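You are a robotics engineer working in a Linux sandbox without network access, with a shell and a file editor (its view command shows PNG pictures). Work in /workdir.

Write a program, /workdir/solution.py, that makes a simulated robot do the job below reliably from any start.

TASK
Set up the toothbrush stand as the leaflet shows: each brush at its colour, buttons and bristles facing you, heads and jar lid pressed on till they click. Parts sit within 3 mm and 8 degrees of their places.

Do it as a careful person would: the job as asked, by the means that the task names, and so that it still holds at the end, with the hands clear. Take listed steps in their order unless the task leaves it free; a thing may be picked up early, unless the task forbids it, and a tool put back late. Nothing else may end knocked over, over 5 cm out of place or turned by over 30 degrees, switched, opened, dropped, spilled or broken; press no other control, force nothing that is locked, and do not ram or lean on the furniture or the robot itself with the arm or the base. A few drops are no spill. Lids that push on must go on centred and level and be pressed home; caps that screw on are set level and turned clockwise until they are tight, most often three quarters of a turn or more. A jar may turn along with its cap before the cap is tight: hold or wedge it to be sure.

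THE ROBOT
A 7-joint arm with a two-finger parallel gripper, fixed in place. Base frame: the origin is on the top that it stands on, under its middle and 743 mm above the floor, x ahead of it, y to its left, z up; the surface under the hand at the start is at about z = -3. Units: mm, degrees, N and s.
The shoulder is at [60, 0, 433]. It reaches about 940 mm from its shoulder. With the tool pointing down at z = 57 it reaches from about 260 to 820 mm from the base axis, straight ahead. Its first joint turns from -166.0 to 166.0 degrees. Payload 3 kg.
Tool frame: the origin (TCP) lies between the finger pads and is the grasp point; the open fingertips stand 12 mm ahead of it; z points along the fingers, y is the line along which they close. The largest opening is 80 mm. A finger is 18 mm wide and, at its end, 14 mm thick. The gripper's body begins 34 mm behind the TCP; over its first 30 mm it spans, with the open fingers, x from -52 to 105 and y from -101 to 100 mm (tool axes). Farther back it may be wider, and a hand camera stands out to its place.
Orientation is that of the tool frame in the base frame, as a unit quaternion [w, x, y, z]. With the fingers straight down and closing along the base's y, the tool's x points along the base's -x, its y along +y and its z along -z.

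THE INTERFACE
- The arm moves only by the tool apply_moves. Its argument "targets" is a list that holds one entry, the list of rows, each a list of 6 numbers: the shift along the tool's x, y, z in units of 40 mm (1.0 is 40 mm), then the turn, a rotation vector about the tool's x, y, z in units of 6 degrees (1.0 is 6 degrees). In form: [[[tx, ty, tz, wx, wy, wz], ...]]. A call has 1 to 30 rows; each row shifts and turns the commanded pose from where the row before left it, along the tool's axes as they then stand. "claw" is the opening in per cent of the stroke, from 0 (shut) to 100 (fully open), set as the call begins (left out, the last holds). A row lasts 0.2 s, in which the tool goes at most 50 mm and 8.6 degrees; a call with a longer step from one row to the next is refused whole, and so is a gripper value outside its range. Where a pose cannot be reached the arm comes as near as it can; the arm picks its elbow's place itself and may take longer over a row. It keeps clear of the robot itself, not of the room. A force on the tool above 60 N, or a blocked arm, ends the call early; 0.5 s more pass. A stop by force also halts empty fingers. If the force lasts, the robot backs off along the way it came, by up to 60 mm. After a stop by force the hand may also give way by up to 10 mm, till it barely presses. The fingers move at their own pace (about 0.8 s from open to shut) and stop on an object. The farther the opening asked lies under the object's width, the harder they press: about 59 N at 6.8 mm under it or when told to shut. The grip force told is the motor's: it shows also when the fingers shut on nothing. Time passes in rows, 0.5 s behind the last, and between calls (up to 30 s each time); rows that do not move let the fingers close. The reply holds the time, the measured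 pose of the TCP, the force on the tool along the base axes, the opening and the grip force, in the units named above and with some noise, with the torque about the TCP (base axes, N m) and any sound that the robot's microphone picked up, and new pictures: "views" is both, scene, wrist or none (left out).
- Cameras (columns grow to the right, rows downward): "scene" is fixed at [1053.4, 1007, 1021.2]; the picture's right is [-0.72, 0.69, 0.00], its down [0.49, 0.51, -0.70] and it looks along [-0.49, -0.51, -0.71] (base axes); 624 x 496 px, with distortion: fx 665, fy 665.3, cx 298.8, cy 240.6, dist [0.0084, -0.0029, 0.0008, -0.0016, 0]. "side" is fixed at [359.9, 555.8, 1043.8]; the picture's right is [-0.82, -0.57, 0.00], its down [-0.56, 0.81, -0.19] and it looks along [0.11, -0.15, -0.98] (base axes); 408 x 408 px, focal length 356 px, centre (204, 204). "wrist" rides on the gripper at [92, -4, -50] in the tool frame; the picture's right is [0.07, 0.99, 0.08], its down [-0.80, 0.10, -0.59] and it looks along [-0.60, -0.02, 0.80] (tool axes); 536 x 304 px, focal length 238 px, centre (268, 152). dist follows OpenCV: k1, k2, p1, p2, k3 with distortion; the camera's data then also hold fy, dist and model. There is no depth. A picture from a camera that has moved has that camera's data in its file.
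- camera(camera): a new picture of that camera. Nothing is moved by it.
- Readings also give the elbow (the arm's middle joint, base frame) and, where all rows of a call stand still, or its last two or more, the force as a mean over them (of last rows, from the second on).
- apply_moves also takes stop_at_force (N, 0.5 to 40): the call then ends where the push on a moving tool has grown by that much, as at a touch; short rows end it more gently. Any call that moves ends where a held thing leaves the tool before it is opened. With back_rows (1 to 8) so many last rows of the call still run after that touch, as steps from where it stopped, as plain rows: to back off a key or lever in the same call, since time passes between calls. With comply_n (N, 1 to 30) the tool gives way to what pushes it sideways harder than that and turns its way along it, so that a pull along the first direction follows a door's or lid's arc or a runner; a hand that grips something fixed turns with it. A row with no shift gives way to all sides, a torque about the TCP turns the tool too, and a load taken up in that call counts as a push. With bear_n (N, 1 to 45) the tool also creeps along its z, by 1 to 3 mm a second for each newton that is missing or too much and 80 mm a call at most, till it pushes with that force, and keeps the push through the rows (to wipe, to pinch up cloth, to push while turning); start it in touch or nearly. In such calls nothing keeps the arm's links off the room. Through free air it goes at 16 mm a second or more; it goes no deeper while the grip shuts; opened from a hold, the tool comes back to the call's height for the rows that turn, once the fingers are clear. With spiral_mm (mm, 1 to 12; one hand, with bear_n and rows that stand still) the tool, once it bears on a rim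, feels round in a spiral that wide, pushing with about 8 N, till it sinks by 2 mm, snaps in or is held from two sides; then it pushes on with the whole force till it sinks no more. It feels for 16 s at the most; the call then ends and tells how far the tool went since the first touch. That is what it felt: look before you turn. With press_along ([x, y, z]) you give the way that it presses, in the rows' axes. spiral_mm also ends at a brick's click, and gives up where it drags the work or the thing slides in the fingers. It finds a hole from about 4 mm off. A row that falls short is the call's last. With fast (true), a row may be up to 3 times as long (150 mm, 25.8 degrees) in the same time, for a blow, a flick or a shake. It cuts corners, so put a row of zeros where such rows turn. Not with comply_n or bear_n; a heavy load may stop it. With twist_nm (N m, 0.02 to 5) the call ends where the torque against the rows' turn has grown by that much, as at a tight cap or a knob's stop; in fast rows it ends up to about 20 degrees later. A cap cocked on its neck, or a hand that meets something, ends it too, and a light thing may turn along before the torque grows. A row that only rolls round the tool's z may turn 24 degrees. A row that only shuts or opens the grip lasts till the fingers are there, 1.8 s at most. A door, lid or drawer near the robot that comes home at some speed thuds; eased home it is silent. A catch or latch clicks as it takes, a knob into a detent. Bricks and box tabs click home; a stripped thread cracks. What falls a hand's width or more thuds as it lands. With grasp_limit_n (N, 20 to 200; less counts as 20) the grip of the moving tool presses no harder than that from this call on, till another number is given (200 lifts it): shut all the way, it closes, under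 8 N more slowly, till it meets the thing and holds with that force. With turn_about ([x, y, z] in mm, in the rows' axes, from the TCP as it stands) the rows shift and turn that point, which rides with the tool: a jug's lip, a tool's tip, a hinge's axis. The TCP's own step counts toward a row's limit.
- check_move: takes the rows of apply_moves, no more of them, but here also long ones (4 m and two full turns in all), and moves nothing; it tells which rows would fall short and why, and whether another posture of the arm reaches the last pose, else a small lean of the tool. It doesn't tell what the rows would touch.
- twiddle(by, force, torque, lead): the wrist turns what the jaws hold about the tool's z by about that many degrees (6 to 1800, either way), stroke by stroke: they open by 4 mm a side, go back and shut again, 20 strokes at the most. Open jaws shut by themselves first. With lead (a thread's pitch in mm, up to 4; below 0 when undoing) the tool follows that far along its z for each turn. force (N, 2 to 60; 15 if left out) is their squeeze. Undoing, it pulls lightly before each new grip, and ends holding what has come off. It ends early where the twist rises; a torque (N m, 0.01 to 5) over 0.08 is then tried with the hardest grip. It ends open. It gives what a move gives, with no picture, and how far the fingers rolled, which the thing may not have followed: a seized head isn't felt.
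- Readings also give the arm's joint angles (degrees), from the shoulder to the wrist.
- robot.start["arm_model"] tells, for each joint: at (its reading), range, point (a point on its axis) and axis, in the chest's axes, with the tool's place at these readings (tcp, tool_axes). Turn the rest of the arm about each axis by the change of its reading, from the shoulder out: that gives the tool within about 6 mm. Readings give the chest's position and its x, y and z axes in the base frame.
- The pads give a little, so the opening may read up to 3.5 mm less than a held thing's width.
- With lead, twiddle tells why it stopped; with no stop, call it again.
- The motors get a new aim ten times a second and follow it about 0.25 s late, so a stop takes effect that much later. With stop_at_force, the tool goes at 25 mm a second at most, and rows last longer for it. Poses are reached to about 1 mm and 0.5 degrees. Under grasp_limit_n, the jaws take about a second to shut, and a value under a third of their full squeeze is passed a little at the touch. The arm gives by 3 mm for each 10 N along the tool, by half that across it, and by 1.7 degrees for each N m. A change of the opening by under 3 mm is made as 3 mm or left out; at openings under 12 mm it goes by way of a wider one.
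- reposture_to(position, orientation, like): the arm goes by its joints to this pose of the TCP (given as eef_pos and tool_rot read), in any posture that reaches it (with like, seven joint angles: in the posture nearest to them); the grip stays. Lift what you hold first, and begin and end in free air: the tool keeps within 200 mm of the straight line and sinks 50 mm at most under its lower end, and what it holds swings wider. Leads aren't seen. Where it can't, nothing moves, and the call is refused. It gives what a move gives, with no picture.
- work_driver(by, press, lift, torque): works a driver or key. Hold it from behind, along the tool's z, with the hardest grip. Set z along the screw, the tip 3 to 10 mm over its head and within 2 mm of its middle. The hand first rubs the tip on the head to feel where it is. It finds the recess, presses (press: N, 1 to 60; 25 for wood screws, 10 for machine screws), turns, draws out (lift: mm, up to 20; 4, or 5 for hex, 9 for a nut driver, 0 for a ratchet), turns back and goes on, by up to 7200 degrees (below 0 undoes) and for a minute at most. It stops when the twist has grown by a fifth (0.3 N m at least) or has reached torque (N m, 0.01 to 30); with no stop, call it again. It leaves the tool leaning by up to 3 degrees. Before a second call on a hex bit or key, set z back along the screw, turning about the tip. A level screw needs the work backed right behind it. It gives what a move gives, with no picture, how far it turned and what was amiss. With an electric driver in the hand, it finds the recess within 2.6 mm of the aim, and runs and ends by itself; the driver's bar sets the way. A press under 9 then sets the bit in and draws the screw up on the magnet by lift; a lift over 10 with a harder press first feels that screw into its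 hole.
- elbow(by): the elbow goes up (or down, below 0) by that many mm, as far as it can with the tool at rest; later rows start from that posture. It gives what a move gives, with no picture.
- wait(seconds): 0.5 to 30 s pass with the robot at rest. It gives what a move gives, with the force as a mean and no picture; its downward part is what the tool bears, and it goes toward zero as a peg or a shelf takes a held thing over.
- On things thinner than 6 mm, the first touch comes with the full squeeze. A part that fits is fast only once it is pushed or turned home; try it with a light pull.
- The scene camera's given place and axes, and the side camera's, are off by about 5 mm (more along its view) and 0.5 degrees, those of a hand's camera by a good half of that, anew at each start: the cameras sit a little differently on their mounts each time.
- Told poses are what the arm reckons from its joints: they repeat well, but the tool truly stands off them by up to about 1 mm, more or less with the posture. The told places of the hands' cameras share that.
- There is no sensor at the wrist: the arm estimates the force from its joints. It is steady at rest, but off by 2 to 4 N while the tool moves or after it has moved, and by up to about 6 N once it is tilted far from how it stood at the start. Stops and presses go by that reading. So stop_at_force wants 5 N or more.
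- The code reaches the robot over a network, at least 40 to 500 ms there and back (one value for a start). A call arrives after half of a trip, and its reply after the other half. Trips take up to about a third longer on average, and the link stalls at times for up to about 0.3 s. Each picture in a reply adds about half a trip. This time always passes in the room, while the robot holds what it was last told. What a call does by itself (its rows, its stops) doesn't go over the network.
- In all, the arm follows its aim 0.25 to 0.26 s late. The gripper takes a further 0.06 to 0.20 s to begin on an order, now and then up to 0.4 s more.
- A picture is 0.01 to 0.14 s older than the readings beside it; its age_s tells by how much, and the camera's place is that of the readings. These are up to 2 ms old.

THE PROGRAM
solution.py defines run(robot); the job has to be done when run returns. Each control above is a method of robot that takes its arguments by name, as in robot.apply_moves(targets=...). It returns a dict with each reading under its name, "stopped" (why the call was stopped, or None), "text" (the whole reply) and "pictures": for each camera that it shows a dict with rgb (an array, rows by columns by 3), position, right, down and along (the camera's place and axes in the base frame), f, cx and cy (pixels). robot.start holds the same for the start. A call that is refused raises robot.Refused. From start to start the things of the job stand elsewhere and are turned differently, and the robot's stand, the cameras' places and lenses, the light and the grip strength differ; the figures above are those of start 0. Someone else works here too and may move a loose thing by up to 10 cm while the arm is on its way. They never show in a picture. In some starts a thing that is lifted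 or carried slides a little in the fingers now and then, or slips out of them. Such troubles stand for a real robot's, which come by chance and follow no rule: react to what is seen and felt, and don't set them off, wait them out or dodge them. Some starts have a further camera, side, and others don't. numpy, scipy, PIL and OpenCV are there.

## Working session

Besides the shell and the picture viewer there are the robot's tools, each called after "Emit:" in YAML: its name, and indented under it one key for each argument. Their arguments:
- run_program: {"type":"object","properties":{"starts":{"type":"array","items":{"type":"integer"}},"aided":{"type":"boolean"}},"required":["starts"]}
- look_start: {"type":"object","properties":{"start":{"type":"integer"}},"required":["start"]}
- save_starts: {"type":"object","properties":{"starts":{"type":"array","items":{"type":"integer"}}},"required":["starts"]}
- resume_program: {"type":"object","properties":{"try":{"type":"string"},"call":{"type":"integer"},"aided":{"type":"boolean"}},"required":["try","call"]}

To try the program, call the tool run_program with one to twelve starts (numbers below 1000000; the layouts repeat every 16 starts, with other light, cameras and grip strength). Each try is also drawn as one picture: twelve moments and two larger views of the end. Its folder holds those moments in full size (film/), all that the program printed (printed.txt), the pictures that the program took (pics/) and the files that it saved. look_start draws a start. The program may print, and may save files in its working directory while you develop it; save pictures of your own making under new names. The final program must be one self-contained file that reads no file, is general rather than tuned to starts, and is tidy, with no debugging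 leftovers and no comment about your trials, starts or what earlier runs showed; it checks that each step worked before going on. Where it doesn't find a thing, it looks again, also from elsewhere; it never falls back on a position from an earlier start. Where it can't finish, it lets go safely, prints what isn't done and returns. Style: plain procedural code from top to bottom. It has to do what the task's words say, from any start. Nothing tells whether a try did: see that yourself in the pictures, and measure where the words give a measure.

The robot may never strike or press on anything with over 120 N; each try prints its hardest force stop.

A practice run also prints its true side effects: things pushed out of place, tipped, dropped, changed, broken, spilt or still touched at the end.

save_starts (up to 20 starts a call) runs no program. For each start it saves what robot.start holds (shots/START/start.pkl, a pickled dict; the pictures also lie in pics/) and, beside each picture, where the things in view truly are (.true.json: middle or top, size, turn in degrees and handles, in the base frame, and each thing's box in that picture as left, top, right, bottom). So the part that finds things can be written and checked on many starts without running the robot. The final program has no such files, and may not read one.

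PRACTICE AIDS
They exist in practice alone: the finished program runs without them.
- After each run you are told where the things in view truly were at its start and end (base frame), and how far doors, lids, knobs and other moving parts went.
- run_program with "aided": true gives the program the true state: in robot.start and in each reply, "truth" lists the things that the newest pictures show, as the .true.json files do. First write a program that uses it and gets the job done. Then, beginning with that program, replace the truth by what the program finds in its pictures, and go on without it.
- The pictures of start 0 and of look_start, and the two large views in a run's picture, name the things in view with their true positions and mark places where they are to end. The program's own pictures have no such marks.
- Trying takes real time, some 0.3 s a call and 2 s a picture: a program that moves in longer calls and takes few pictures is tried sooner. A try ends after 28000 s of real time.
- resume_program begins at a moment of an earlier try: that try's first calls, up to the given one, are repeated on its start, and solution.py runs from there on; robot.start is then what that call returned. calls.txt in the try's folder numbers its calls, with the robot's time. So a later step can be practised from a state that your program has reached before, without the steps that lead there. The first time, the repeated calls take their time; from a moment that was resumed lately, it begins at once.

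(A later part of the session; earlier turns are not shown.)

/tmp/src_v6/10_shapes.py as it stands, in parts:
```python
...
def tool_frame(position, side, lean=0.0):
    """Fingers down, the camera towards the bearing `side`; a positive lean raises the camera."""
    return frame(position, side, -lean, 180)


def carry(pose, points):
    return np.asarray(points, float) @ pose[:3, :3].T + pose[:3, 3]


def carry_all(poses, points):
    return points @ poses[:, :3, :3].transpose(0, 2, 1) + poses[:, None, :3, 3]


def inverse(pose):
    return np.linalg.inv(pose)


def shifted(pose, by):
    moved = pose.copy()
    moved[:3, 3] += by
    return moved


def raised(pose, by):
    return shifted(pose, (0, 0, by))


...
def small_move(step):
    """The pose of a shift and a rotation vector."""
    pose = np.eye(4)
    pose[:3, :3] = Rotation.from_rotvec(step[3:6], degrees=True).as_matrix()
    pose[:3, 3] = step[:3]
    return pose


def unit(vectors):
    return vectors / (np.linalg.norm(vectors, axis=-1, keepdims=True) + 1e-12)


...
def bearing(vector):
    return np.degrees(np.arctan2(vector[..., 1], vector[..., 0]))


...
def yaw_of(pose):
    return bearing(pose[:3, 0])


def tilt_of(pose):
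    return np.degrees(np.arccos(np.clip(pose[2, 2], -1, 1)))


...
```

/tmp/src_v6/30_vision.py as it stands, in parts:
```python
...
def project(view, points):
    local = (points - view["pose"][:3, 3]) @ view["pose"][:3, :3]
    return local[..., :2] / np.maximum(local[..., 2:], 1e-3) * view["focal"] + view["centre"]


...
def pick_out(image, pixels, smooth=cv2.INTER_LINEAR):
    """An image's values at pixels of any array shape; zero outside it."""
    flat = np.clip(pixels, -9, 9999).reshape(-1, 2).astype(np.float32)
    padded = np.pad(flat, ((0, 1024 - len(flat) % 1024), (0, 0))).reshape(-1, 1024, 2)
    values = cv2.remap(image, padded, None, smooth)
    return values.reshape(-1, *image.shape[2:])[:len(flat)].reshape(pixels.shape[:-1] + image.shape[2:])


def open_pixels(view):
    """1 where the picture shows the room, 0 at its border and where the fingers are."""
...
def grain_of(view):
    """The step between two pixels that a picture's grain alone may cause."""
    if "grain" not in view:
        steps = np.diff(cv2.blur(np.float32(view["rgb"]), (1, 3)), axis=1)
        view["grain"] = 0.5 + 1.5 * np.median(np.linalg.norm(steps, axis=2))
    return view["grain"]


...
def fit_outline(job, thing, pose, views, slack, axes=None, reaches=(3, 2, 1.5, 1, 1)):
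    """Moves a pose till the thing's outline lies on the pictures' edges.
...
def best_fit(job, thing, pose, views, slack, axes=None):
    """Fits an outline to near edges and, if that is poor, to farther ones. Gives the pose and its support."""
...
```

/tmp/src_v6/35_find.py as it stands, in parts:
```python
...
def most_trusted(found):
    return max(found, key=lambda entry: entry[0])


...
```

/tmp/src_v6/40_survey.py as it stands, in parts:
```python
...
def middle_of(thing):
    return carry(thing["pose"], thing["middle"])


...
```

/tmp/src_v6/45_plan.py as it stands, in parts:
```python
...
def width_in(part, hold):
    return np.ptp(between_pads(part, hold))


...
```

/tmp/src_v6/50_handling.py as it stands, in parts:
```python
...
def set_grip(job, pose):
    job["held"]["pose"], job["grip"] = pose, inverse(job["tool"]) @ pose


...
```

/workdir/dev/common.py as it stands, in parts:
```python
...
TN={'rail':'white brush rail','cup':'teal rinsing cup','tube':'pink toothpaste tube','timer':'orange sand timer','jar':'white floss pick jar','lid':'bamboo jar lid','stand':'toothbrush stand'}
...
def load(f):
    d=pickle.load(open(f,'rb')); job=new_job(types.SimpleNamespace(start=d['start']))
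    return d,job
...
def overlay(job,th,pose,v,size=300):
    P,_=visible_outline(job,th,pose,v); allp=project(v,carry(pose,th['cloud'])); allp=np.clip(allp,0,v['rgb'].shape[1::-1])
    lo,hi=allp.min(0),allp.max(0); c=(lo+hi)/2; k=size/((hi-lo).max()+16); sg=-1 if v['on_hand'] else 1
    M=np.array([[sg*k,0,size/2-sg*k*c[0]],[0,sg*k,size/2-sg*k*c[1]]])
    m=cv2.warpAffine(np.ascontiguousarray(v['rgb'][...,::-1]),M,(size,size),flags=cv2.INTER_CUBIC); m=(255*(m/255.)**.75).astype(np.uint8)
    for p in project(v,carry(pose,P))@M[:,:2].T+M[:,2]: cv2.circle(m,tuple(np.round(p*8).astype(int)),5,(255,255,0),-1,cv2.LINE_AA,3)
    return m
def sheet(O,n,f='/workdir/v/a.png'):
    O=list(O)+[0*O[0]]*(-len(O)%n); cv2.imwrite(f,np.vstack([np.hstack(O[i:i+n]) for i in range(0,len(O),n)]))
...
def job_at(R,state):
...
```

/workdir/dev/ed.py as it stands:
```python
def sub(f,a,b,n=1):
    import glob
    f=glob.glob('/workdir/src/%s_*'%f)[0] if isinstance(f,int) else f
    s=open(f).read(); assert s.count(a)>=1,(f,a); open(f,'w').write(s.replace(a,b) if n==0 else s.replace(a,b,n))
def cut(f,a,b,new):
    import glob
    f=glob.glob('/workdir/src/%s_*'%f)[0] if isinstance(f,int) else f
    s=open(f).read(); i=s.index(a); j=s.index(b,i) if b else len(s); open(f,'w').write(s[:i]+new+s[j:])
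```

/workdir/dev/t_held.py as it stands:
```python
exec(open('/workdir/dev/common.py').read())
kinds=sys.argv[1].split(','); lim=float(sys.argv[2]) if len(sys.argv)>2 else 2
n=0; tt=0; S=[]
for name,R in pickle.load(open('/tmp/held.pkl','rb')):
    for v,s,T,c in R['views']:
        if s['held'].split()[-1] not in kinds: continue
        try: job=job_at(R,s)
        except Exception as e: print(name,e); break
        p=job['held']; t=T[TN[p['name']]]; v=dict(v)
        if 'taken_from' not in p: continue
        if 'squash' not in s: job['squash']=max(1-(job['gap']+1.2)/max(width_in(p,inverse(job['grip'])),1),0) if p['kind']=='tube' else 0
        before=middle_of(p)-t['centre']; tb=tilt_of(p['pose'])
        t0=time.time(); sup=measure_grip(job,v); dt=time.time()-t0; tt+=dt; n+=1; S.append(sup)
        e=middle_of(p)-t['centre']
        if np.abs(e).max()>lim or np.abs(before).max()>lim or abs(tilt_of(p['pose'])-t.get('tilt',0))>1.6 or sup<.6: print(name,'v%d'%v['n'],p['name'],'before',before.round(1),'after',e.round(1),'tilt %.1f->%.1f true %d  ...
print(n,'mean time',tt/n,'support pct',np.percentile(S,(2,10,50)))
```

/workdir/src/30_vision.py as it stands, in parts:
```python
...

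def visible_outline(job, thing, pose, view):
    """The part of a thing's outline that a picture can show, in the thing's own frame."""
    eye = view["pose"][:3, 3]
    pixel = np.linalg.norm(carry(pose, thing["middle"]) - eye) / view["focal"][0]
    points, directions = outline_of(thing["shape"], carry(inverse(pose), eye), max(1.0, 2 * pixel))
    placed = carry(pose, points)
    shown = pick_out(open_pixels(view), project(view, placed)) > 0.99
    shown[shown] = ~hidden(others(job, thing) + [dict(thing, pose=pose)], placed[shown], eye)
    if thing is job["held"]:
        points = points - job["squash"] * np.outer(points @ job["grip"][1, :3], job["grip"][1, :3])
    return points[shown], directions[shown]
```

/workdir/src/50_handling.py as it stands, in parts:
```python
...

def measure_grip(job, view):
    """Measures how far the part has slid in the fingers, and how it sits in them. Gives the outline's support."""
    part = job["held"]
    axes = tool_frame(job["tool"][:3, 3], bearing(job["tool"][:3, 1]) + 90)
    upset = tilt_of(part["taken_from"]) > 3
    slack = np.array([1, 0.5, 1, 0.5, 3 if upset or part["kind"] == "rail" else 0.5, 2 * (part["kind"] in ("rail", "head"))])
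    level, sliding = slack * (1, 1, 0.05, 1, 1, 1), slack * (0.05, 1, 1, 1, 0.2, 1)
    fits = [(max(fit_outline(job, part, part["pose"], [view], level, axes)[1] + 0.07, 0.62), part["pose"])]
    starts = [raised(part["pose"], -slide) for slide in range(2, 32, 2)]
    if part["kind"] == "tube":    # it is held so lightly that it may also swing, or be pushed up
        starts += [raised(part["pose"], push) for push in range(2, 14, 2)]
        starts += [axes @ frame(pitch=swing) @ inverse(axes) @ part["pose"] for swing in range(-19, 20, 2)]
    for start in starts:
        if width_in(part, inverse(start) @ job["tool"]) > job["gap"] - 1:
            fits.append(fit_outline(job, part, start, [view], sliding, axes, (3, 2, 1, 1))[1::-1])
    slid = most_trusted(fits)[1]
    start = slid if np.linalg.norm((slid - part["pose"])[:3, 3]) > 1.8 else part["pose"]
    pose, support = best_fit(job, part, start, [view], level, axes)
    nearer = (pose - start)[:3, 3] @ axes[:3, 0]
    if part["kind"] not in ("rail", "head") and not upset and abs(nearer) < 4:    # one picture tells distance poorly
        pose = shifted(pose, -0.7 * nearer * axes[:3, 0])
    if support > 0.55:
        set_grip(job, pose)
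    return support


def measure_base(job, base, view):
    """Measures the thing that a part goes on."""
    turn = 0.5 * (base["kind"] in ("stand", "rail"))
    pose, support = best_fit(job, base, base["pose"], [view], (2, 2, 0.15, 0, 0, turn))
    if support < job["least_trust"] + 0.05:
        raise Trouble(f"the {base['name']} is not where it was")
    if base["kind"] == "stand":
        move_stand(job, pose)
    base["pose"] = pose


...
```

```bash
cd /workdir && cat > /tmp/e3.py <<'EOF'
exec(open('dev/ed.py').read())
cut(50,'def measure_grip(','def measure_base','''def slipped_poses(job, view, axes):
    """The few poses, of all that the held part may have slid or swung into, that suit a picture's edges best."""
    part, dice = job["held"], np.random.default_rng(0)
    slides = [slide for slide in np.arange(-14, 32, 0.5)
              if width_in(part, inverse(raised(part["pose"], -slide)) @ job["tool"]) > job["gap"] - 1] or [0]
    steps = dice.normal(size=(5000, 6)) * (3, 0, 0, 0, 12, 0) * dice.choice((0, 0.3, 1), (5000, 1), p=(0.1, 0.4, 0.5))
    steps[:, 2] = dice.choice(slides, len(steps))
    poses = axes @ [small_move(step) for step in steps] @ inverse(axes) @ part["pose"]
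    chosen = []
    for n in np.argsort(np.abs(steps) @ (2, 0, 0, 0, 1, 0) - 400 * edge_match(job, part, poses, view))[:400]:
        if all(np.abs(steps[n] - steps[other]).max() > 1.5 for other in chosen):
            chosen.append(n)
    return poses[chosen[:12]]


def measure_grip(job, view):
    """Measures how far the part has slid in the fingers, and how it sits in them. Gives the outline's support."""
    part = job["held"]
    axes = tool_frame(job["tool"][:3, 3], bearing(job["tool"][:3, 1]) + 90)
    upset = tilt_of(part["taken_from"]) > 3
    slack = np.array([1, 0.5, 0.05, 0.5, 3 if upset or part["kind"] == "rail" else 0.5, 2 * (part["kind"] in ("rail", "head"))])
    pose, support = best_fit(job, part, part["pose"], [view], slack, axes)
    nearer = (pose - part["pose"])[:3, 3] @ axes[:3, 0]
    if part["kind"] not in ("rail", "head") and not upset and abs(nearer) < 4:    # one picture tells distance poorly
        pose = shifted(pose, -0.7 * nearer * axes[:3, 0])
    slack[[0, 2]] = 0.3, 1
    slipped = most_trusted(fit_outline(job, part, start, [view], slack, axes)[1::-1] for start in slipped_poses(job, view, axes))
    job["dbg"]=support,slipped[0],(slipped[1]-part["pose"])[:3,3].round(1)
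    if slipped[0] > max(support + 0.07, 0.6):
        support, pose = slipped
    if support > 0.55:
        set_grip(job, pose)
    return support


''')
sub(30,'def visible_outline(','''def edge_match(job, thing, poses, view):
    """For many poses near a thing's own, how well its outline lies on a picture's edges, from 0 to 1."""
    points, directions = (column[::3] for column in visible_outline(job, thing, thing["pose"], view))
    pixels = project(view, carry_all(poses, points))
    across = unit(project(view, carry_all(poses, points + 0.1 * directions)) - pixels)[..., ::-1] * (1, -1)
    image = cv2.GaussianBlur(np.float32(view["rgb"]), None, 0.8)
    steps = np.linalg.norm(pick_out(image, pixels + across) - pick_out(image, pixels - across), axis=2)
    shown = pick_out(open_pixels(view), pixels)
    return (shown * steps / (steps + 3 * grain_of(view))).sum(axis=1) / (shown.sum(axis=1) + 0.1 * len(points) + 1)


def visible_outline(''')
EOF
python /tmp/e3.py; python - <<'EOF'
s=open('/workdir/dev/t_held.py').read()
s=s.replace("sup,dt))","sup,dt),'%.2f %.2f %s'%job.get('dbg',(0,0,0)))").replace("before=middle_of(p)-t['centre']","cen=lambda:carry(p['pose'],p['middle']+(0,-2.2*(p['kind']=='head'),0)); before=cen()-t['centre']").replace("e=middle_of(p)-t['centre']","e=cen()-t['centre']")
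s=s.replace("or sup<.6","or sup<.5")
open('/workdir/dev/t_held.py','w').write(s)
EOF
(python dev/t_held.py handle,head 2.5 > /tmp/o1 & python dev/t_held.py rail,tube,cup,timer,jar,lid 2.5 > /tmp/o2; wait; cat /tmp/o1 /tmp/o2) | sed 's/start//; s/  */ /g' | cut -c1-160
```

```text
014_6 v37 yellow head before [-0.5 -1.3 -0.5] after [-2.7 -0.8 3.3] tilt 0.3->2.2 true 2 sup 0.89 0.4s 0.71 0.89 [-2.8 1.6 3.8]
015_14 v55 yellow head before [1.8 0.3 1.3] after [1.4 1.4 1.2] tilt 0.2->0.1 true 2 sup 0.62 0.3s 0.62 0.60 [ 0.5 0.2 -7.3]
015_14 v73 yellow head before [ 0.4 -1.5 -0.7] after [ 0.3 -0.9 -0.7] tilt 0.1->1.1 true 3 sup 0.77 0.4s 0.77 0.76 [-17.1 4. -0.1]
015_2 v29 blue handle before [ 0.2 1.7 -0.2] after [-1.7 0. 5.1] tilt 0.3->3.6 true 1 sup 0.82 0.4s 0.68 0.82 [-6. -4. 5.5]
015_2 v54 blue head before [ 0.1 0.7 -1.4] after [-1.3 3. -1.2] tilt 0.1->5.3 true 1 sup 0.87 0.3s 0.72 0.87 [-2.7 5.5 0.4]
015_2 v72 red head before [-0.5 0.6 -1.3] after [-1.1 2.8 -3.5] tilt 0.3->1.1 true 2 sup 0.85 0.4s 0.65 0.85 [-0.1 2.8 -2.2]
015_2 v73 red head before [-0.3 2.2 -2.9] after [-1.1 3.1 -4.3] tilt 0.3->0.3 true 0 sup 0.95 0.3s 0.83 0.95 [-0.6 0.7 -1.4]
015_2 v81 blue head before [-0.2 -0.3 -1.5] after [-0.2 -0.3 -1.5] tilt 89.9->89.9 true 98 sup 0.18 0.3s 0.18 0.56 [-0.8 1.6 8.9]
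015_2 v87 blue head before [ 1.4 0.5 -0.2] after [ 1.2 -0.7 -4.9] tilt 0.1->2.1 true 1 sup 0.69 0.3s 0.37 0.69 [-0.9 -2.4 -4.7]
015_7 v57 red head before [-0.3 -0. -1.1] after [-1.1 2. -4.7] tilt 0.2->1.6 true 2 sup 0.84 0.4s 0.70 0.84 [-0.6 3.1 -3.6]
016_32 v44 blue head before [-1.3 -1.9 -2.9] after [-0.3 -0.7 2.2] tilt 0.3->3.5 true 2 sup 0.96 0.3s 0.84 0.96 [2.1 3. 5.1]
016_32 v89 yellow head before [-3.5 0.3 -6.8] after [ 2.6 -13.8 -3.1] tilt 1.0->42.7 true 6 sup 0.62 0.4s 0.31 0.62 [ 15.9 -36.2 15.1]
016_33 v48 red head before [ 0.2 -0.7 -1.6] after [ 0.2 -0.5 -4.3] tilt 0.3->3.7 true 2 sup 0.96 0.4s 0.84 0.96 [ 2.1 1.7 -2.7]
016_35 v44 blue handle before [ 1.8 -2.6 -0.7] after [ 1.2 -1.9 -0.4] tilt 0.3->0.3 true 0 sup 0.80 0.3s 0.73 0.80 [-0.7 0.7 0.2]
016_36 v40 red head before [-0.4 -0.2 -1.2] after [ 3.4 -3.2 -5.6] tilt 0.3->2.5 true 2 sup 0.93 0.3s 0.80 0.93 [ 4. -1.5 -4.5]
016_36 v53 blue head before [-0.9 -0.6 -8.8] after [-0.9 -0.6 -8.8] tilt 0.2->0.2 true 0 sup 0.38 0.4s 0.38 0.45 [-5.9 -6.3 0.9]
016_40 v58 green head before [-0. 0.1 -1.2] after [-3.5 2.7 -4.9] tilt 0.3->2.5 true 1 sup 0.83 0.4s 0.72 0.83 [-1.7 2.5 -3.7]
016_44 v37 green handle before [-0.7 0.7 0.2] after [ 0.1 -1. 4.6] tilt 0.3->1.2 true 0 sup 0.85 0.4s 0.78 0.85 [ 0.6 -0.5 4.5]
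017_35 v50 blue handle before [-0.1 -2.5 -0.6] after [ 0.4 -2.8 -0.5] tilt 0.1->1.0 true 1 sup 0.69 0.3s 0.69 0.38 [ 0.8 -3.1 -3. ]
017_38 v46 yellow handle before [-0.1 -0.8 -5. ] after [-0.5 -0.8 -0.2] tilt 0.1->1.0 true 0 sup 0.96 0.4s 0.79 0.96 [-1.4 0.3 4.8]
017_45 v47 yellow head before [-0.4 0. -0.4] after [ 0.7 -3. 1. ] tilt 0.1->3.7 true 2 sup 0.88 0.4s 0.80 0.88 [ 1.6 -0.8 1.4]
018_48 v20 yellow handle before [-0.1 -0.1 0.8] after [-0. 0.7 4.2] tilt 0.1->0.4 true 0 sup 0.93 0.4s 0.83 0.93 [0.6 0.9 3.3]
018_51 v41 red head before [-0.3 0.7 22.1] after [-1. 1. -3.4] tilt 0.2->0.9 true 1 sup 0.91 0.4s 0.47 0.91 [ -0.2 0.4 -25.5]
019_52 v37 blue head before [ 0.1 -0.7 -12.8] after [ 0.1 -0.7 -12.8] tilt 0.3->0.3 true 0 sup 0.40 0.4s 0.40 0.55 [-6.2 -6.5 0. ]
019_53 v24 blue handle before [-0.1 -0.5 -0.4] after [ 0. -0. 2.7] tilt 0.3->0.5 true 0 sup 0.93 0.4s 0.85 0.93 [0.3 0.4 3.2]
019_53 v29 green handle before [-0.1 0. -0.6] after [ 0.5 -0.3 3.2] tilt 0.1->1.8 true 0 sup 0.95 0.4s 0.86 0.95 [-1.6 0.5 3.8]
019_56 v37 green handle before [ 0.5 0.2 -0.7] after [0.6 2.1 6.6] tilt 0.4->0.5 true 1 sup 0.95 0.3s 0.87 0.95 [-0.2 0.9 7.3]
019_58 v20 yellow handle before [ 0.4 -0.6 -0.2] after [0. 0.3 2.8] tilt 0.1->0.3 true 0 sup 0.89 0.4s 0.81 0.89 [-0.8 0.6 3. ]
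019_58 v37 yellow head before [ 0.7 -1.1 -1.4] after [-0.3 -0.2 3.1] tilt 0.4->4.1 true 2 sup 0.93 0.3s 0.85 0.93 [-2.9 2.5 4.6]
019_58 v49 green head before [ 0.9 -1.2 -1.1] after [-1.4 -0.7 -7. ] tilt 0.2->0.2 true 0 sup 0.88 0.3s 0.68 0.88 [-2.2 0.3 -5.9]
019_60 v38 blue head before [-0.5 -0.9 -2.8] after [ 0.2 -1.3 -2.9] tilt 0.1->1.4 true 2 sup 0.84 0.4s 0.84 0.83 [1.1 0.6 0.7]
019_60 v42 red head before [-0.5 -0.5 -2.6] after [ 0.5 -0.1 -2.6] tilt 0.3->0.5 true 0 sup 1.00 0.1s 1.00 0.98 [ 1.1 0.6 -0. ]
019_61 v26 yellow handle before [-0.6 -0.6 -0.3] after [-0.7 -1.5 -0.9] tilt 0.4->2.0 true 0 sup 0.85 0.4s 0.74 0.85 [ 0.1 1.8 -0.6]
019_62 v39 yellow head before [-0.5 0.6 0.3] after [-3.8 1.4 3.9] tilt 0.1->1.7 true 1 sup 0.99 0.3s 0.87 0.99 [-2.5 1.6 3.5]
020_35 v34 red head before [ 0.1 -1.1 -1.1] after [-1. 0.2 -4. ] tilt 0.3->1.3 true 1 sup 0.94 0.3s 0.75 0.94 [-1.2 2.1 -2.8]
021_61 v44 yellow handle before [-0.5 -0.8 -0.4] after [-0.4 -1.1 0.1] tilt 0.2->1.7 true 0 sup 0.91 0.4s 0.83 0.91 [0.1 1.9 0.5]
021_61 v68 yellow head before [ 1. 0.7 -0.4] after [5.4 2.4 1.8] tilt 90.8->89.2 true 91 sup 0.74 0.3s 0.61 0.74 [4.3 2. 1.1]
021_61 v74 yellow head before [0. 0.1 0. ] after [2.7 1.5 5.6] tilt 90.5->86.7 true 90 sup 0.72 0.3s 0.58 0.72 [2.6 1.4 3.1]
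021_61 v90 green head before [-0.4 -0.3 -0.5] after [-1. 0.4 0.2] tilt 0.2->3.9 true 2 sup 0.80 0.3s 0.71 0.80 [-1. 3.1 0.8]
021_66 v40 yellow handle before [ 0.2 0.1 -0.7] after [ 4.4 -1.6 11. ] tilt 0.3->0.3 true 0 sup 0.70 0.5s 0.62 0.70 [ 4.3 -1.7 11.7]
021_69 v30 green handle before [ 0.1 -0.5 17.6] after [ 0.9 -0.1 -0.4] tilt 0.1->0.5 true 0 sup 0.86 0.4s 0.61 0.86 [ 1.1 1. -18.1]
021_71 v20 green handle before [ 0.5 0.3 -0.9] after [0.4 0.2 2.8] tilt 0.4->1.1 true 0 sup 0.87 0.3s 0.79 0.87 [-0.9 0.1 3.7]
021_71 v43 yellow handle before [ 0.5 1.1 -0.7] after [-0. 0.8 4.7] tilt 0.2->2.0 true 0 sup 0.94 0.3s 0.86 0.94 [-0.4 -2.6 5.4]
021_71 v59 green head before [ -0. -13.8 -0.8] after [1.4 3.1 2.8] tilt 0.5->22.4 true 15 sup 0.80 0.4s 0.26 0.80 [ 2.9 30. 6.1]
021_71 v79 green head before [-0. -0.3 -0. ] after [-0.7 0.1 -5.1] tilt 0.1->1.1 true 1 sup 0.75 0.3s 0.61 0.75 [-1.3 0.8 -5.1]
366 mean time 0.32248919843975965 support pct [0.65 0.75 0.89]
014_15 v62 jar before [ 0.5 0.4 -0.8] after [ 2.3 -2.1 -2.7] tilt 0.1->0.2 true 0 sup 0.74 0.5s 0.51 0.74 [ 1.7 -2.4 -1.9]
014_6 v53 tube before [ 0.3 -0.6 0.9] after [-0.1 -0.6 -0.2] tilt 0.1->2.6 true 0 sup 0.88 0.5s 0.71 0.88 [-0.4 -2.5 -1. ]
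014_6 v68 jar before [-0.3 -0.2 0.3] after [-1. 0.2 2.3] tilt 0.4->4.1 true 0 sup 0.78 0.4s 0.64 0.78 [ 0.6 -0.1 2. ]
014_6 v98 lid before [ 2.8 3.2 -0.5] after [ 2.5 2.9 -1.1] tilt 89.8->84.0 true 90 sup 0.94 0.3s 0.87 0.94 [-0.3 -0.3 -1.4]
014_6 v104 lid before [-6. -0.2 2.2] after [-6.9 -0.3 3.8] tilt 89.6->94.9 true 91 sup 0.96 0.3s 0.77 0.96 [-0.9 -0.1 2.3]
014_6 v110 lid before [-3.9 0. -0.2] after [-4.3 0.4 -0.2] tilt 89.6->90.7 true 89 sup 0.70 0.4s 0.70 0.76 [3.3 0.5 4.1]
014_6 v116 lid before [-4.1 -0.7 1. ] after [-4.9 -0.6 1.1] tilt 89.8->92.9 true 88 sup 0.87 0.3s 0.87 0.86 [-2.1 0.1 0.9]
015_14 v101 jar before [ 0.7 -0.4 0.1] after [0.8 0.2 1.5] tilt 0.2->3.5 true 1 sup 0.93 0.3s 0.78 0.93 [ 0.1 -0.6 1.5]
015_5 v99 jar before [ 0. -1.9 -0.7] after [-0.1 0.5 1.3] tilt 0.1->5.0 true 0 sup 0.98 0.3s 0.82 0.98 [0. 0.6 2. ]
015_7 v88 jar before [-0.8 -0.4 -0.5] after [-0.6 0.4 0.9] tilt 0.2->3.6 true 0 sup 0.75 0.5s 0.63 0.75 [-0.6 -0.2 1.5]
016_33 v16 rail before [-1.6 -0.4 5.3] after [-0.4 0.2 -1.7] tilt 0.2->0.2 true 0 sup 0.91 0.9s 0.47 0.91 [ 1.2 0.5 -7. ]
016_33 v69 tube before [ 1. 16.4 -2.9] after [1.3 3. 8.9] tilt 0.1->24.4 true 25 sup 0.62 0.5s 0.42 0.62 [ 0.4 -35.5 16.6]
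016_36 v88 timer before [-0.2 -1.3 -2.7] after [-0.2 -0.4 -0.5] tilt 0.1->0.4 true 1 sup 0.74 0.5s 0.55 0.74 [0.1 1.1 2.2]
016_40 v94 cup before [-0.5 0. -1.7] after [-0.4 0.2 1.7] tilt 0.1->3.8 true 0 sup 0.69 0.5s 0.55 0.69 [-2.1 -0.6 3.4]
016_40 v104 timer before [ 0.3 -0.9 -2.4] after [ 0.6 0.2 -0.6] tilt 0.3->2.9 true 0 sup 0.79 0.5s 0.59 0.79 [ 0.3 -0.5 1.8]
016_44 v90 tube before [-0.8 -0.5 -0.3] after [-3.5 -0.2 -4.6] tilt 0.3->0.9 true 1 sup 0.74 0.7s 0.56 0.74 [-1.8 0.7 -4.3]
016_44 v104 timer before [ 0.3 0.1 -0.5] after [-0.4 -0.4 -1. ] tilt 0.1->3.1 true 1 sup 0.83 0.4s 0.72 0.83 [-1.8 -1.8 -0.5]
016_44 v105 timer before [-0.1 -0.5 -1. ] after [ 0.8 0.9 -0.8] tilt 0.2->5.0 true 0 sup 0.82 0.4s 0.68 0.82 [-0.7 -1. 0.3]
017_33 v73 jar before [ 0. -0.8 -1.3] after [-0.5 -0.6 0.8] tilt 0.2->3.5 true 0 sup 0.84 0.3s 0.74 0.84 [ 0.7 -0.1 2.2]
017_38 v66 tube before [ 0.3 -0.6 0.7] after [ 0.4 0.2 -0.8] tilt 0.4->3.9 true 1 sup 0.90 0.5s 0.78 0.90 [ 0.5 -3.1 -1.4]
017_38 v70 cup before [ 0.2 -0.3 -0. ] after [-0.1 -0.6 2. ] tilt 0.2->4.6 true 0 sup 0.90 0.4s 0.79 0.90 [1.3 1.9 2.1]
017_41 v80 cup before [ 0.7 0.1 -0.2] after [0.7 0.1 9.9] tilt 0.3->0.4 true 0 sup 0.63 0.6s 0.49 0.63 [ 0.1 0. 10.1]
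017_45 v76 timer before [ 1.3 0.3 -0.1] after [0.7 0.1 0.1] tilt 0.3->2.8 true 0 sup 0.76 0.5s 0.60 0.76 [-2.2 -1.1 0.3]
018_48 v61 tube before [-1.2 0.1 0.3] after [-2.1 1.7 1.6] tilt 0.2->1.8 true 0 sup 0.90 0.5s 0.82 0.90 [-0.1 0.2 1.4]
018_51 v65 jar before [-0. -0.4 0.3] after [ 0.3 -0.4 0.8] tilt 0.2->3.7 true 0 sup 0.96 0.3s 0.81 0.96 [-0. -1.2 0.6]
019_52 v16 rail before [ 0.3 -0.2 4.7] after [-0.1 0. 0.2] tilt 0.1->4.8 true 5 sup 0.86 0.9s 0.36 0.86 [-0.9 0.6 -4.5]
019_52 v61 jar before [ 0.7 -0.4 -0.4] after [-1. -2.7 -0.8] tilt 0.5->0.8 true 1 sup 0.80 0.5s 0.66 0.80 [-1.5 -1.9 -0.3]
019_52 v62 jar before [-0.1 -1.5 -3. ] after [-0.6 -1.9 1.1] tilt 0.3->4.9 true 1 sup 0.77 0.5s 0.46 0.77 [0.1 1.1 4.2]
019_53 v62 jar before [-1. -1.9 -1.9] after [-1. -2.7 0.2] tilt 0.4->1.2 true 1 sup 0.94 0.5s 0.41 0.94 [ 0. -0.4 2.2]
019_55 v65 timer before [-0.7 -0.4 -0.9] after [-1. -1. -1.3] tilt 0.2->3.8 true 0 sup 0.80 0.4s 0.71 0.80 [-1.3 -2.5 -0.4]
019_56 v71 jar before [ 0.5 0. -0.5] after [0.5 0.2 0.3] tilt 0.5->2.2 true 0 sup 0.95 0.4s 0.77 0.95 [-0.1 -0.4 0.9]
019_56 v79 lid before [0.1 0.3 2.6] after [ 0.2 -1. -0.4] tilt 0.4->0.7 true 1 sup 0.93 0.4s 0.39 0.93 [ 0. -1.2 -3. ]
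019_59 v66 tube before [-0.9 0.9 -0.4] after [ 0.2 2. -0. ] tilt 0.1->2.9 true 0 sup 0.86 0.5s 0.78 0.86 [-0.5 -1. 0.4]
019_59 v71 jar before [-1.4 -2.5 -0.6] after [-1.6 -2.9 -1. ] tilt 0.2->0.5 true 0 sup 0.83 0.4s 0.75 0.83 [-0.1 -0.2 -0.5]
019_60 v62 timer before [-0.8 -1.4 -1.6] after [-0.8 -1.4 -1.6] tilt 0.3->0.3 true 1 sup 0.45 0.5s 0.45 0.58 [-0.9 -2. 0.9]
019_61 v60 cup before [ 0.9 -0.1 -0.2] after [ 1.1 -0.5 3.1] tilt 0.3->3.1 true 0 sup 0.77 0.5s 0.52 0.77 [ 1.7 -1.3 3.4]
019_61 v64 jar before [-0.4 -0.7 -0.4] after [-2.2 -1.7 -2.5] tilt 0.2->7.2 true 1 sup 0.75 0.5s 0.67 0.75 [ 0.4 0.4 -1.9]
019_61 v76 jar before [ 0.1 -0.2 -0.3] after [1.3 0.1 1. ] tilt 0.5->2.5 true 0 sup 0.84 0.3s 0.71 0.84 [ 0.7 -0.2 1.3]
019_61 v102 jar before [-1. 0.7 20.7] after [-0.9 -0.2 0.4] tilt 0.3->2.8 true 1 sup 0.63 0.5s 0.47 0.63 [ -0.6 -1.6 -20.3]
019_61 v103 jar before [ 0.1 0.5 21.8] after [-0.7 -0.7 0.7] tilt 0.6->0.9 true 1 sup 0.70 0.5s 0.46 0.70 [ -0.5 -1.4 -21.2]
019_61 v113 jar before [ 0.7 0.7 -0. ] after [1.3 0.9 0.9] tilt 0.1->3.6 true 0 sup 0.86 0.3s 0.72 0.86 [-0.3 -0.7 1. ]
019_61 v126 jar before [-0.2 0.1 0.1] after [1. 0.3 1.6] tilt 0.1->3.6 true 1 sup 0.85 0.3s 0.74 0.85 [ 0.3 -0.7 1.6]
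019_61 v140 jar before [-0.2 0.8 0.3] after [0.5 1. 1.5] tilt 0.0->3.4 true 1 sup 0.84 0.3s 0.71 0.84 [-0.1 -0.6 1.2]
019_62 v55 cup before [0.5 0.3 0.7] after [0.4 0.6 2.6] tilt 0.4->3.2 true 0 sup 0.92 0.4s 0.81 0.92 [1.7 1.4 1.9]
019_62 v59 tube before [0.7 0.8 0.7] after [ 0.1 1.2 -0.1] tilt 0.2->2.5 true 0 sup 0.92 0.5s 0.69 0.92 [-1.2 -1.8 -0.7]
019_63 v16 rail before [ 1.4 -0.4 12.3] after [-0.3 -0.2 -0.5] tilt 0.3->6.5 true 6 sup 0.89 1.0s 0.37 0.89 [ -2.5 0.2 -12.8]
020_35 v54 jar before [-0.1 -0.2 -0.6] after [0.2 0.7 0.9] tilt 0.1->2.2 true 0 sup 0.91 0.3s 0.66 0.91 [0.2 0.2 1.5]
021_61 v16 rail before [-0.6 0.5 3.3] after [-0.1 0.8 0. ] tilt 0.2->4.3 true 4 sup 0.91 0.8s 0.59 0.91 [ 0.7 -0.2 -3.3]
021_61 v17 rail before [-0.1 -0. -6.5] after [ 0.8 -0.2 0.1] tilt 0.2->2.4 true 2 sup 0.90 0.9s 0.31 0.90 [ 1. -0.5 6.6]
021_61 v130 cup before [ 0.2 -0.6 -0.3] after [ 0.6 -0.4 2. ] tilt 0.3->2.2 true 0 sup 0.71 0.5s 0.59 0.71 [1.8 0.7 2.3]
021_61 v138 tube before [ 0.5 0. -0.4] after [ -6.2 2.7 -15.8] tilt 90.2->103.5 true 90 sup 0.74 0.3s 0.48 0.74 [-8.1 3.3 -3. ]
021_61 v144 tube before [-0.1 0. -0.3] after [-0.1 0. -0.3] tilt 90.0->90.0 true 90 sup 0.37 0.4s 0.37 0.38 [-1.1 1.1 -0.2]
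021_61 v150 tube before [-0.1 0.3 0.3] after [-0.1 0.3 0.3] tilt 90.0->90.0 true 90 sup 0.49 0.4s 0.49 0.44 [-3.6 1.7 -1.6]
021_61 v156 tube before [ 0.3 -0. -0.3] after [ 0.3 -0. -0.3] tilt 89.9->89.9 true 90 sup 0.37 0.3s 0.37 0.44 [-4. 0.9 -1.4]
021_61 v162 tube before [-0.1 0.5 -0.2] after [-0.1 0.5 -0.2] tilt 89.6->89.6 true 90 sup 0.42 0.3s 0.42 0.58 [-0.3 -0.7 5.3]
021_61 v168 tube before [ 0.5 0.3 -0.4] after [ 0.5 0.3 -0.4] tilt 90.4->90.4 true 91 sup 0.37 0.3s 0.37 0.38 [-2.5 1.4 -1. ]
021_61 v174 tube before [-0.1 0.3 0.2] after [-0.1 0.3 0.2] tilt 89.9->89.9 true 90 sup 0.38 0.3s 0.38 0.56 [-0.4 -0. 4.6]
021_63 v16 rail before [-0.3 -1.1 3.3] after [-0.5 -0.8 -0.3] tilt 0.2->2.6 true 2 sup 0.87 0.7s 0.87 0.89 [-0.4 0.4 -3.5]
021_63 v72 cup before [ 0. -0.4 -0. ] after [1.4 0.7 1.9] tilt 0.2->2.0 true 0 sup 0.91 0.4s 0.82 0.91 [0.7 0.1 2. ]
021_63 v85 jar before [-0.1 0.1 -0.2] after [-0.1 0.1 -0.2] tilt 0.1->1.6 true 0 sup 0.82 0.4s 0.82 0.88 [ 0.7 -0.7 1.7]
021_64 v82 jar before [ 1.4 -0.7 5.1] after [0.2 0.1 0.3] tilt 0.4->0.3 true 0 sup 0.73 0.5s 0.44 0.73 [-1.4 1. -4.8]
021_64 v86 lid before [-0.4 0.4 3.6] after [ 0.4 -0.5 -0. ] tilt 0.2->1.5 true 2 sup 0.83 0.4s 0.36 0.83 [ 0.9 -1. -3.6]
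021_66 v70 cup before [ 0.3 -0.1 -1.4] after [0. 0.3 1.1] tilt 0.1->2.9 true 0 sup 0.64 0.5s 0.50 0.64 [-2. 1.3 2.6]
021_69 v65 cup before [0.1 0.4 0.6] after [-2.7 -0.8 -1.3] tilt 0.2->0.2 true 0 sup 0.79 0.6s 0.67 0.79 [-2.5 -1.3 -1.8]
021_69 v79 timer before [ 0.3 -0.2 0.1] after [0.1 1.4 0.6] tilt 0.4->4.5 true 1 sup 0.77 0.4s 0.67 0.77 [-0.2 -1.3 0.6]
021_74 v70 tube before [-0. -0.2 -0.7] after [ 0.1 -0. -1. ] tilt 0.2->2.0 true 0 sup 0.91 0.5s 0.67 0.91 [-0.7 -1.5 -0.3]
021_74 v71 tube before [ -2.6 -4.4 -13.6] after [ -2.6 -4.4 -13.6] tilt 0.1->0.1 true 1 sup 0.32 0.6s 0.32 0.57 [ 1.2 3.2 11.4]
021_74 v79 jar before [ 0.3 0.2 -0.8] after [ 1.3 -0.7 0.1] tilt 0.5->8.5 true 1 sup 0.72 0.5s 0.59 0.72 [-0.8 1.4 1.1]
021_74 v94 tube before [-0.4 1.3 -0.9] after [-1.2 1. -9. ] tilt 0.2->2.5 true 1 sup 0.71 0.5s 0.58 0.71 [-2.3 1.4 -8.1]
021_74 v100 tube before [ 4.6 11.8 -1.5] after [-0.1 -0.1 -0.5] tilt 0.3->15.0 true 14 sup 0.84 0.6s 0.27 0.84 [-10. -25.3 2.9]
269 mean time 0.4820664505089969 support pct [0.43 0.66 0.84]
```

```bash
cd /workdir && cat > /tmp/e4.py <<'EOF'
exec(open('dev/ed.py').read())
cut(50,'def slipped_poses(','def measure_base','''def slipped_poses(job, view, axes, swings):
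    """Those few of the poses that the held part may have slid, and maybe swung, into that suit a picture's edges best."""
    part, dice = job["held"], np.random.default_rng(0)
    slides = [slide for slide in np.arange(-14 * swings, 32, 0.5)
              if not slide or width_in(part, inverse(raised(part["pose"], -slide)) @ job["tool"]) > job["gap"] - 1]
    steps = np.outer(np.repeat(slides, 1 + 80 * swings), np.eye(6)[2])
    steps += swings * dice.normal(size=steps.shape) * (4, 0, 0, 0, 14, 0) * dice.random(steps.shape)
    poses = axes @ [small_move(step) for step in steps] @ inverse(axes) @ part["pose"]
    chosen = []
    for n in np.argsort(-edge_match(job, part, poses, view))[:400]:
        if all(np.abs(steps[n] - steps[other]).max() > 1.5 for other in chosen):
            chosen.append(n)
    return poses[chosen[:12]]


def measure_grip(job, view):
    """Measures how the part sits in the fingers; a slide or a swing has to show clearly. Gives the outline's support."""
    part = job["held"]
    axes = tool_frame(job["tool"][:3, 3], bearing(job["tool"][:3, 1]) + 90)
    upset = tilt_of(part["taken_from"]) > 3
    slack = np.array([1, 0.5, 1, 0.5, 3 if upset or part["kind"] == "rail" else 0.5, 2 * (part["kind"] in ("rail", "head"))])
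    level, sliding = slack * (1, 1, 0.05, 1, 1, 1), slack * (0.05, 1, 1, 1, 0.2, 1)
    fits = [(fit_outline(job, part, part["pose"], [view], level, axes)[1], part["pose"])]
    for swings, freedom, doubt in ((False, sliding, 0.09), (True, slack, 0.25)):
        for start in slipped_poses(job, view, axes, swings):
            pose, support, _ = fit_outline(job, part, start, [view], freedom, axes, (3, 2, 1, 1))
            fits.append(((support - doubt) * (support > 0.6), pose))
    start = most_trusted(fits)[1]
    start = start if np.linalg.norm((start - part["pose"])[:3, 3]) > 1.8 else part["pose"]
    pose, support = best_fit(job, part, start, [view], level, axes)
    nearer = (pose - start)[:3, 3] @ axes[:3, 0]
    if part["kind"] not in ("rail", "head") and not upset and abs(nearer) < 4:    # one picture tells distance poorly
        pose = shifted(pose, -0.7 * nearer * axes[:3, 0])
    if support > 0.55:
        set_grip(job, pose)
    return support


''')
EOF
python /tmp/e4.py; sed -i "s/,'%.2f %.2f %s'%job.get('dbg',(0,0,0)))/)/; s/ or sup<.5//" dev/t_held.py
(python dev/t_held.py handle,head 3 > /tmp/o1 & python dev/t_held.py rail,tube,cup,timer,jar,lid 3 > /tmp/o2; wait; cat /tmp/o1 /tmp/o2) | sed 's/start//; s/  */ /g; s/before //; s/after//' | grep -v "014_6.*lid" | cut -c1-160
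```

```text
015_14 v55 yellow head [1.8 0.3 1.3]  [1.4 1.4 1.2] tilt 0.2->0.1 true 2 sup 0.62 0.3s
015_14 v73 yellow head [ 0.4 -1.5 -0.7]  [ 0.3 -0.9 -0.7] tilt 0.1->1.1 true 3 sup 0.77 0.5s
015_2 v81 blue head [-0.2 -0.3 -1.5]  [-2.7 3.5 11.1] tilt 89.9->82.4 true 98 sup 0.55 0.2s
015_2 v87 blue head [ 1.4 0.5 -0.2]  [ 1.8 0.3 -9.5] tilt 0.1->0.4 true 1 sup 0.67 0.4s
016_32 v89 yellow head [-3.5 0.3 -6.8]  [-3.5 0.3 -6.8] tilt 1.0->1.0 true 6 sup 0.31 0.2s
016_36 v53 blue head [-0.9 -0.6 -8.8]  [-0.9 -0.6 -8.8] tilt 0.2->0.2 true 0 sup 0.38 0.3s
016_40 v80 red head [ 0.8 -1.1 -0.4]  [ 3.3 -10. -5.3] tilt 0.2->11.9 true 2 sup 0.74 0.3s
017_38 v46 yellow handle [-0.1 -0.8 -5. ]  [ 0. -0.9 -5. ] tilt 0.1->0.4 true 0 sup 0.79 0.4s
018_51 v41 red head [-0.3 0.7 22.1]  [-0.5 0.6 -2.5] tilt 0.2->0.6 true 1 sup 0.91 0.5s
019_52 v37 blue head [ 0.1 -0.7 -12.8]  [ 0.1 -0.7 -12.8] tilt 0.3->0.3 true 0 sup 0.40 0.3s
019_58 v49 green head [ 0.9 -1.2 -1.1]  [ 0.8 -1.2 -3.7] tilt 0.2->0.4 true 0 sup 0.79 0.4s
021_69 v30 green handle [ 0.1 -0.5 17.6]  [-0.1 -0.3 -0.1] tilt 0.1->0.6 true 0 sup 0.86 0.5s
021_71 v59 green head [ -0. -13.8 -0.8]  [ 0.8 1.3 -1.9] tilt 0.5->16.0 true 15 sup 0.89 0.4s
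366 mean time 0.40188489064492816 support pct [0.61 0.74 0.88]
016_33 v16 rail [-1.6 -0.4 5.3]  [-0.4 0.2 -1.7] tilt 0.2->0.3 true 0 sup 0.90 0.8s
016_33 v69 tube [ 1. 16.4 -2.9]  [1.4 3.1 9.1] tilt 0.1->24.4 true 25 sup 0.61 0.6s
016_44 v90 tube [-0.8 -0.5 -0.3]  [-4.6 -0.5 -5.9] tilt 0.3->1.1 true 1 sup 0.82 0.8s
019_52 v16 rail [ 0.3 -0.2 4.7]  [-0.2 0.1 0.2] tilt 0.1->4.9 true 5 sup 0.85 0.7s
019_61 v60 cup [ 0.9 -0.1 -0.2]  [ 0.7 -0.2 2.7] tilt 0.3->3.7 true 0 sup 0.79 0.5s
019_61 v102 jar [-1. 0.7 20.7]  [-0.4 -0. 0.3] tilt 0.3->1.1 true 1 sup 0.68 0.6s
019_61 v103 jar [ 0.1 0.5 21.8]  [ 0.1 0.5 21.8] tilt 0.6->0.6 true 1 sup 0.46 0.5s
019_63 v16 rail [ 1.4 -0.4 12.3]  [-0.3 -0.2 -0.5] tilt 0.3->6.5 true 6 sup 0.88 0.8s
021_61 v16 rail [-0.6 0.5 3.3]  [-0. 0.8 0. ] tilt 0.2->4.3 true 4 sup 0.92 0.7s
021_61 v17 rail [-0.1 -0. -6.5]  [ 0.8 -0.2 0.1] tilt 0.2->2.5 true 2 sup 0.90 0.6s
021_61 v138 tube [ 0.5 0. -0.4]  [ -4.7 1.9 -11.3] tilt 90.2->100.0 true 90 sup 0.90 0.4s
021_63 v16 rail [-0.3 -1.1 3.3]  [-0.5 -0.8 -0.3] tilt 0.2->2.6 true 2 sup 0.87 0.8s
021_63 v85 jar [-0.1 0.1 -0.2]  [-0.1 0.1 -0.2] tilt 0.1->1.6 true 0 sup 0.82 0.5s
021_64 v82 jar [ 1.4 -0.7 5.1]  [ 1.4 -0.7 -0.3] tilt 0.4->0.3 true 0 sup 0.74 0.5s
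021_64 v86 lid [-0.4 0.4 3.6]  [ 0.7 -0.8 -0.2] tilt 0.2->1.8 true 2 sup 0.85 0.3s
021_74 v71 tube [ -2.6 -4.4 -13.6]  [ 0.4 -0.4 1.3] tilt 0.1->2.9 true 1 sup 0.63 0.8s
021_74 v94 tube [-0.4 1.3 -0.9]  [-0.6 1. -9. ] tilt 0.2->1.4 true 1 sup 0.69 0.6s
021_74 v100 tube [ 4.6 11.8 -1.5]  [ 0.1 0.3 -0.4] tilt 0.3->15.4 true 14 sup 0.82 0.7s
269 mean time 0.560938594952835 support pct [0.44 0.61 0.79]
```

```bash
cd /workdir && cat > /tmp/a.py <<'EOF'
exec(open('/workdir/dev/common.py').read())
H=dict(pickle.load(open('/tmp/held.pkl','rb'))); O=[];P=[]
for name,n in (('016_start44',90),('021_start74',94),('021_start61',138),('016_start40',80),('019_start61',60)):
    R=H[name]; v,s,T,c=[x for x in R['views'] if x[0]['n']==n][0]; job=job_at(R,s); p=job['held']; v=dict(v)
    job['squash']=max(1-(job['gap']+1.2)/max(width_in(p,inverse(job['grip'])),1),0) if p['kind']=='tube' else 0
    print(name,job['gap'],width_in(p,inverse(job['grip'])),job['squash'],inverse(job['grip'])[:3,3],yaw_of(p['pose']),T[TN[p['name']]]['yaw'])
    O.append(overlay(job,p,p['pose'],v,300)); measure_grip(job,v); P.append(overlay(job,p,p['pose'],v,300))
sheet(O+P,5)
EOF
python /tmp/a.py
```

```text
016_start44 30.9 31.682257845991693 0 [-0.39 11.95 55.55] -89.70248150269349 90.0
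021_start74 34.3 37.37481043888768 0.050162406628208034 [ 0.46  4.4  73.94] -149.7177983349587 30.0
021_start61 28.5 30.988174310895904 0.041569867846101616 [ 0.09  2.94 41.12] -113.34882608822636 -113.0
016_start40 9.6 9.587582178626576 0 [-1.92 11.57 67.71] 0.5084471668435666 8.0
019_start61 55.5 55.559222406026464 0 [-0.17  0.14 65.32] 12.78562293672344 -112.0
```

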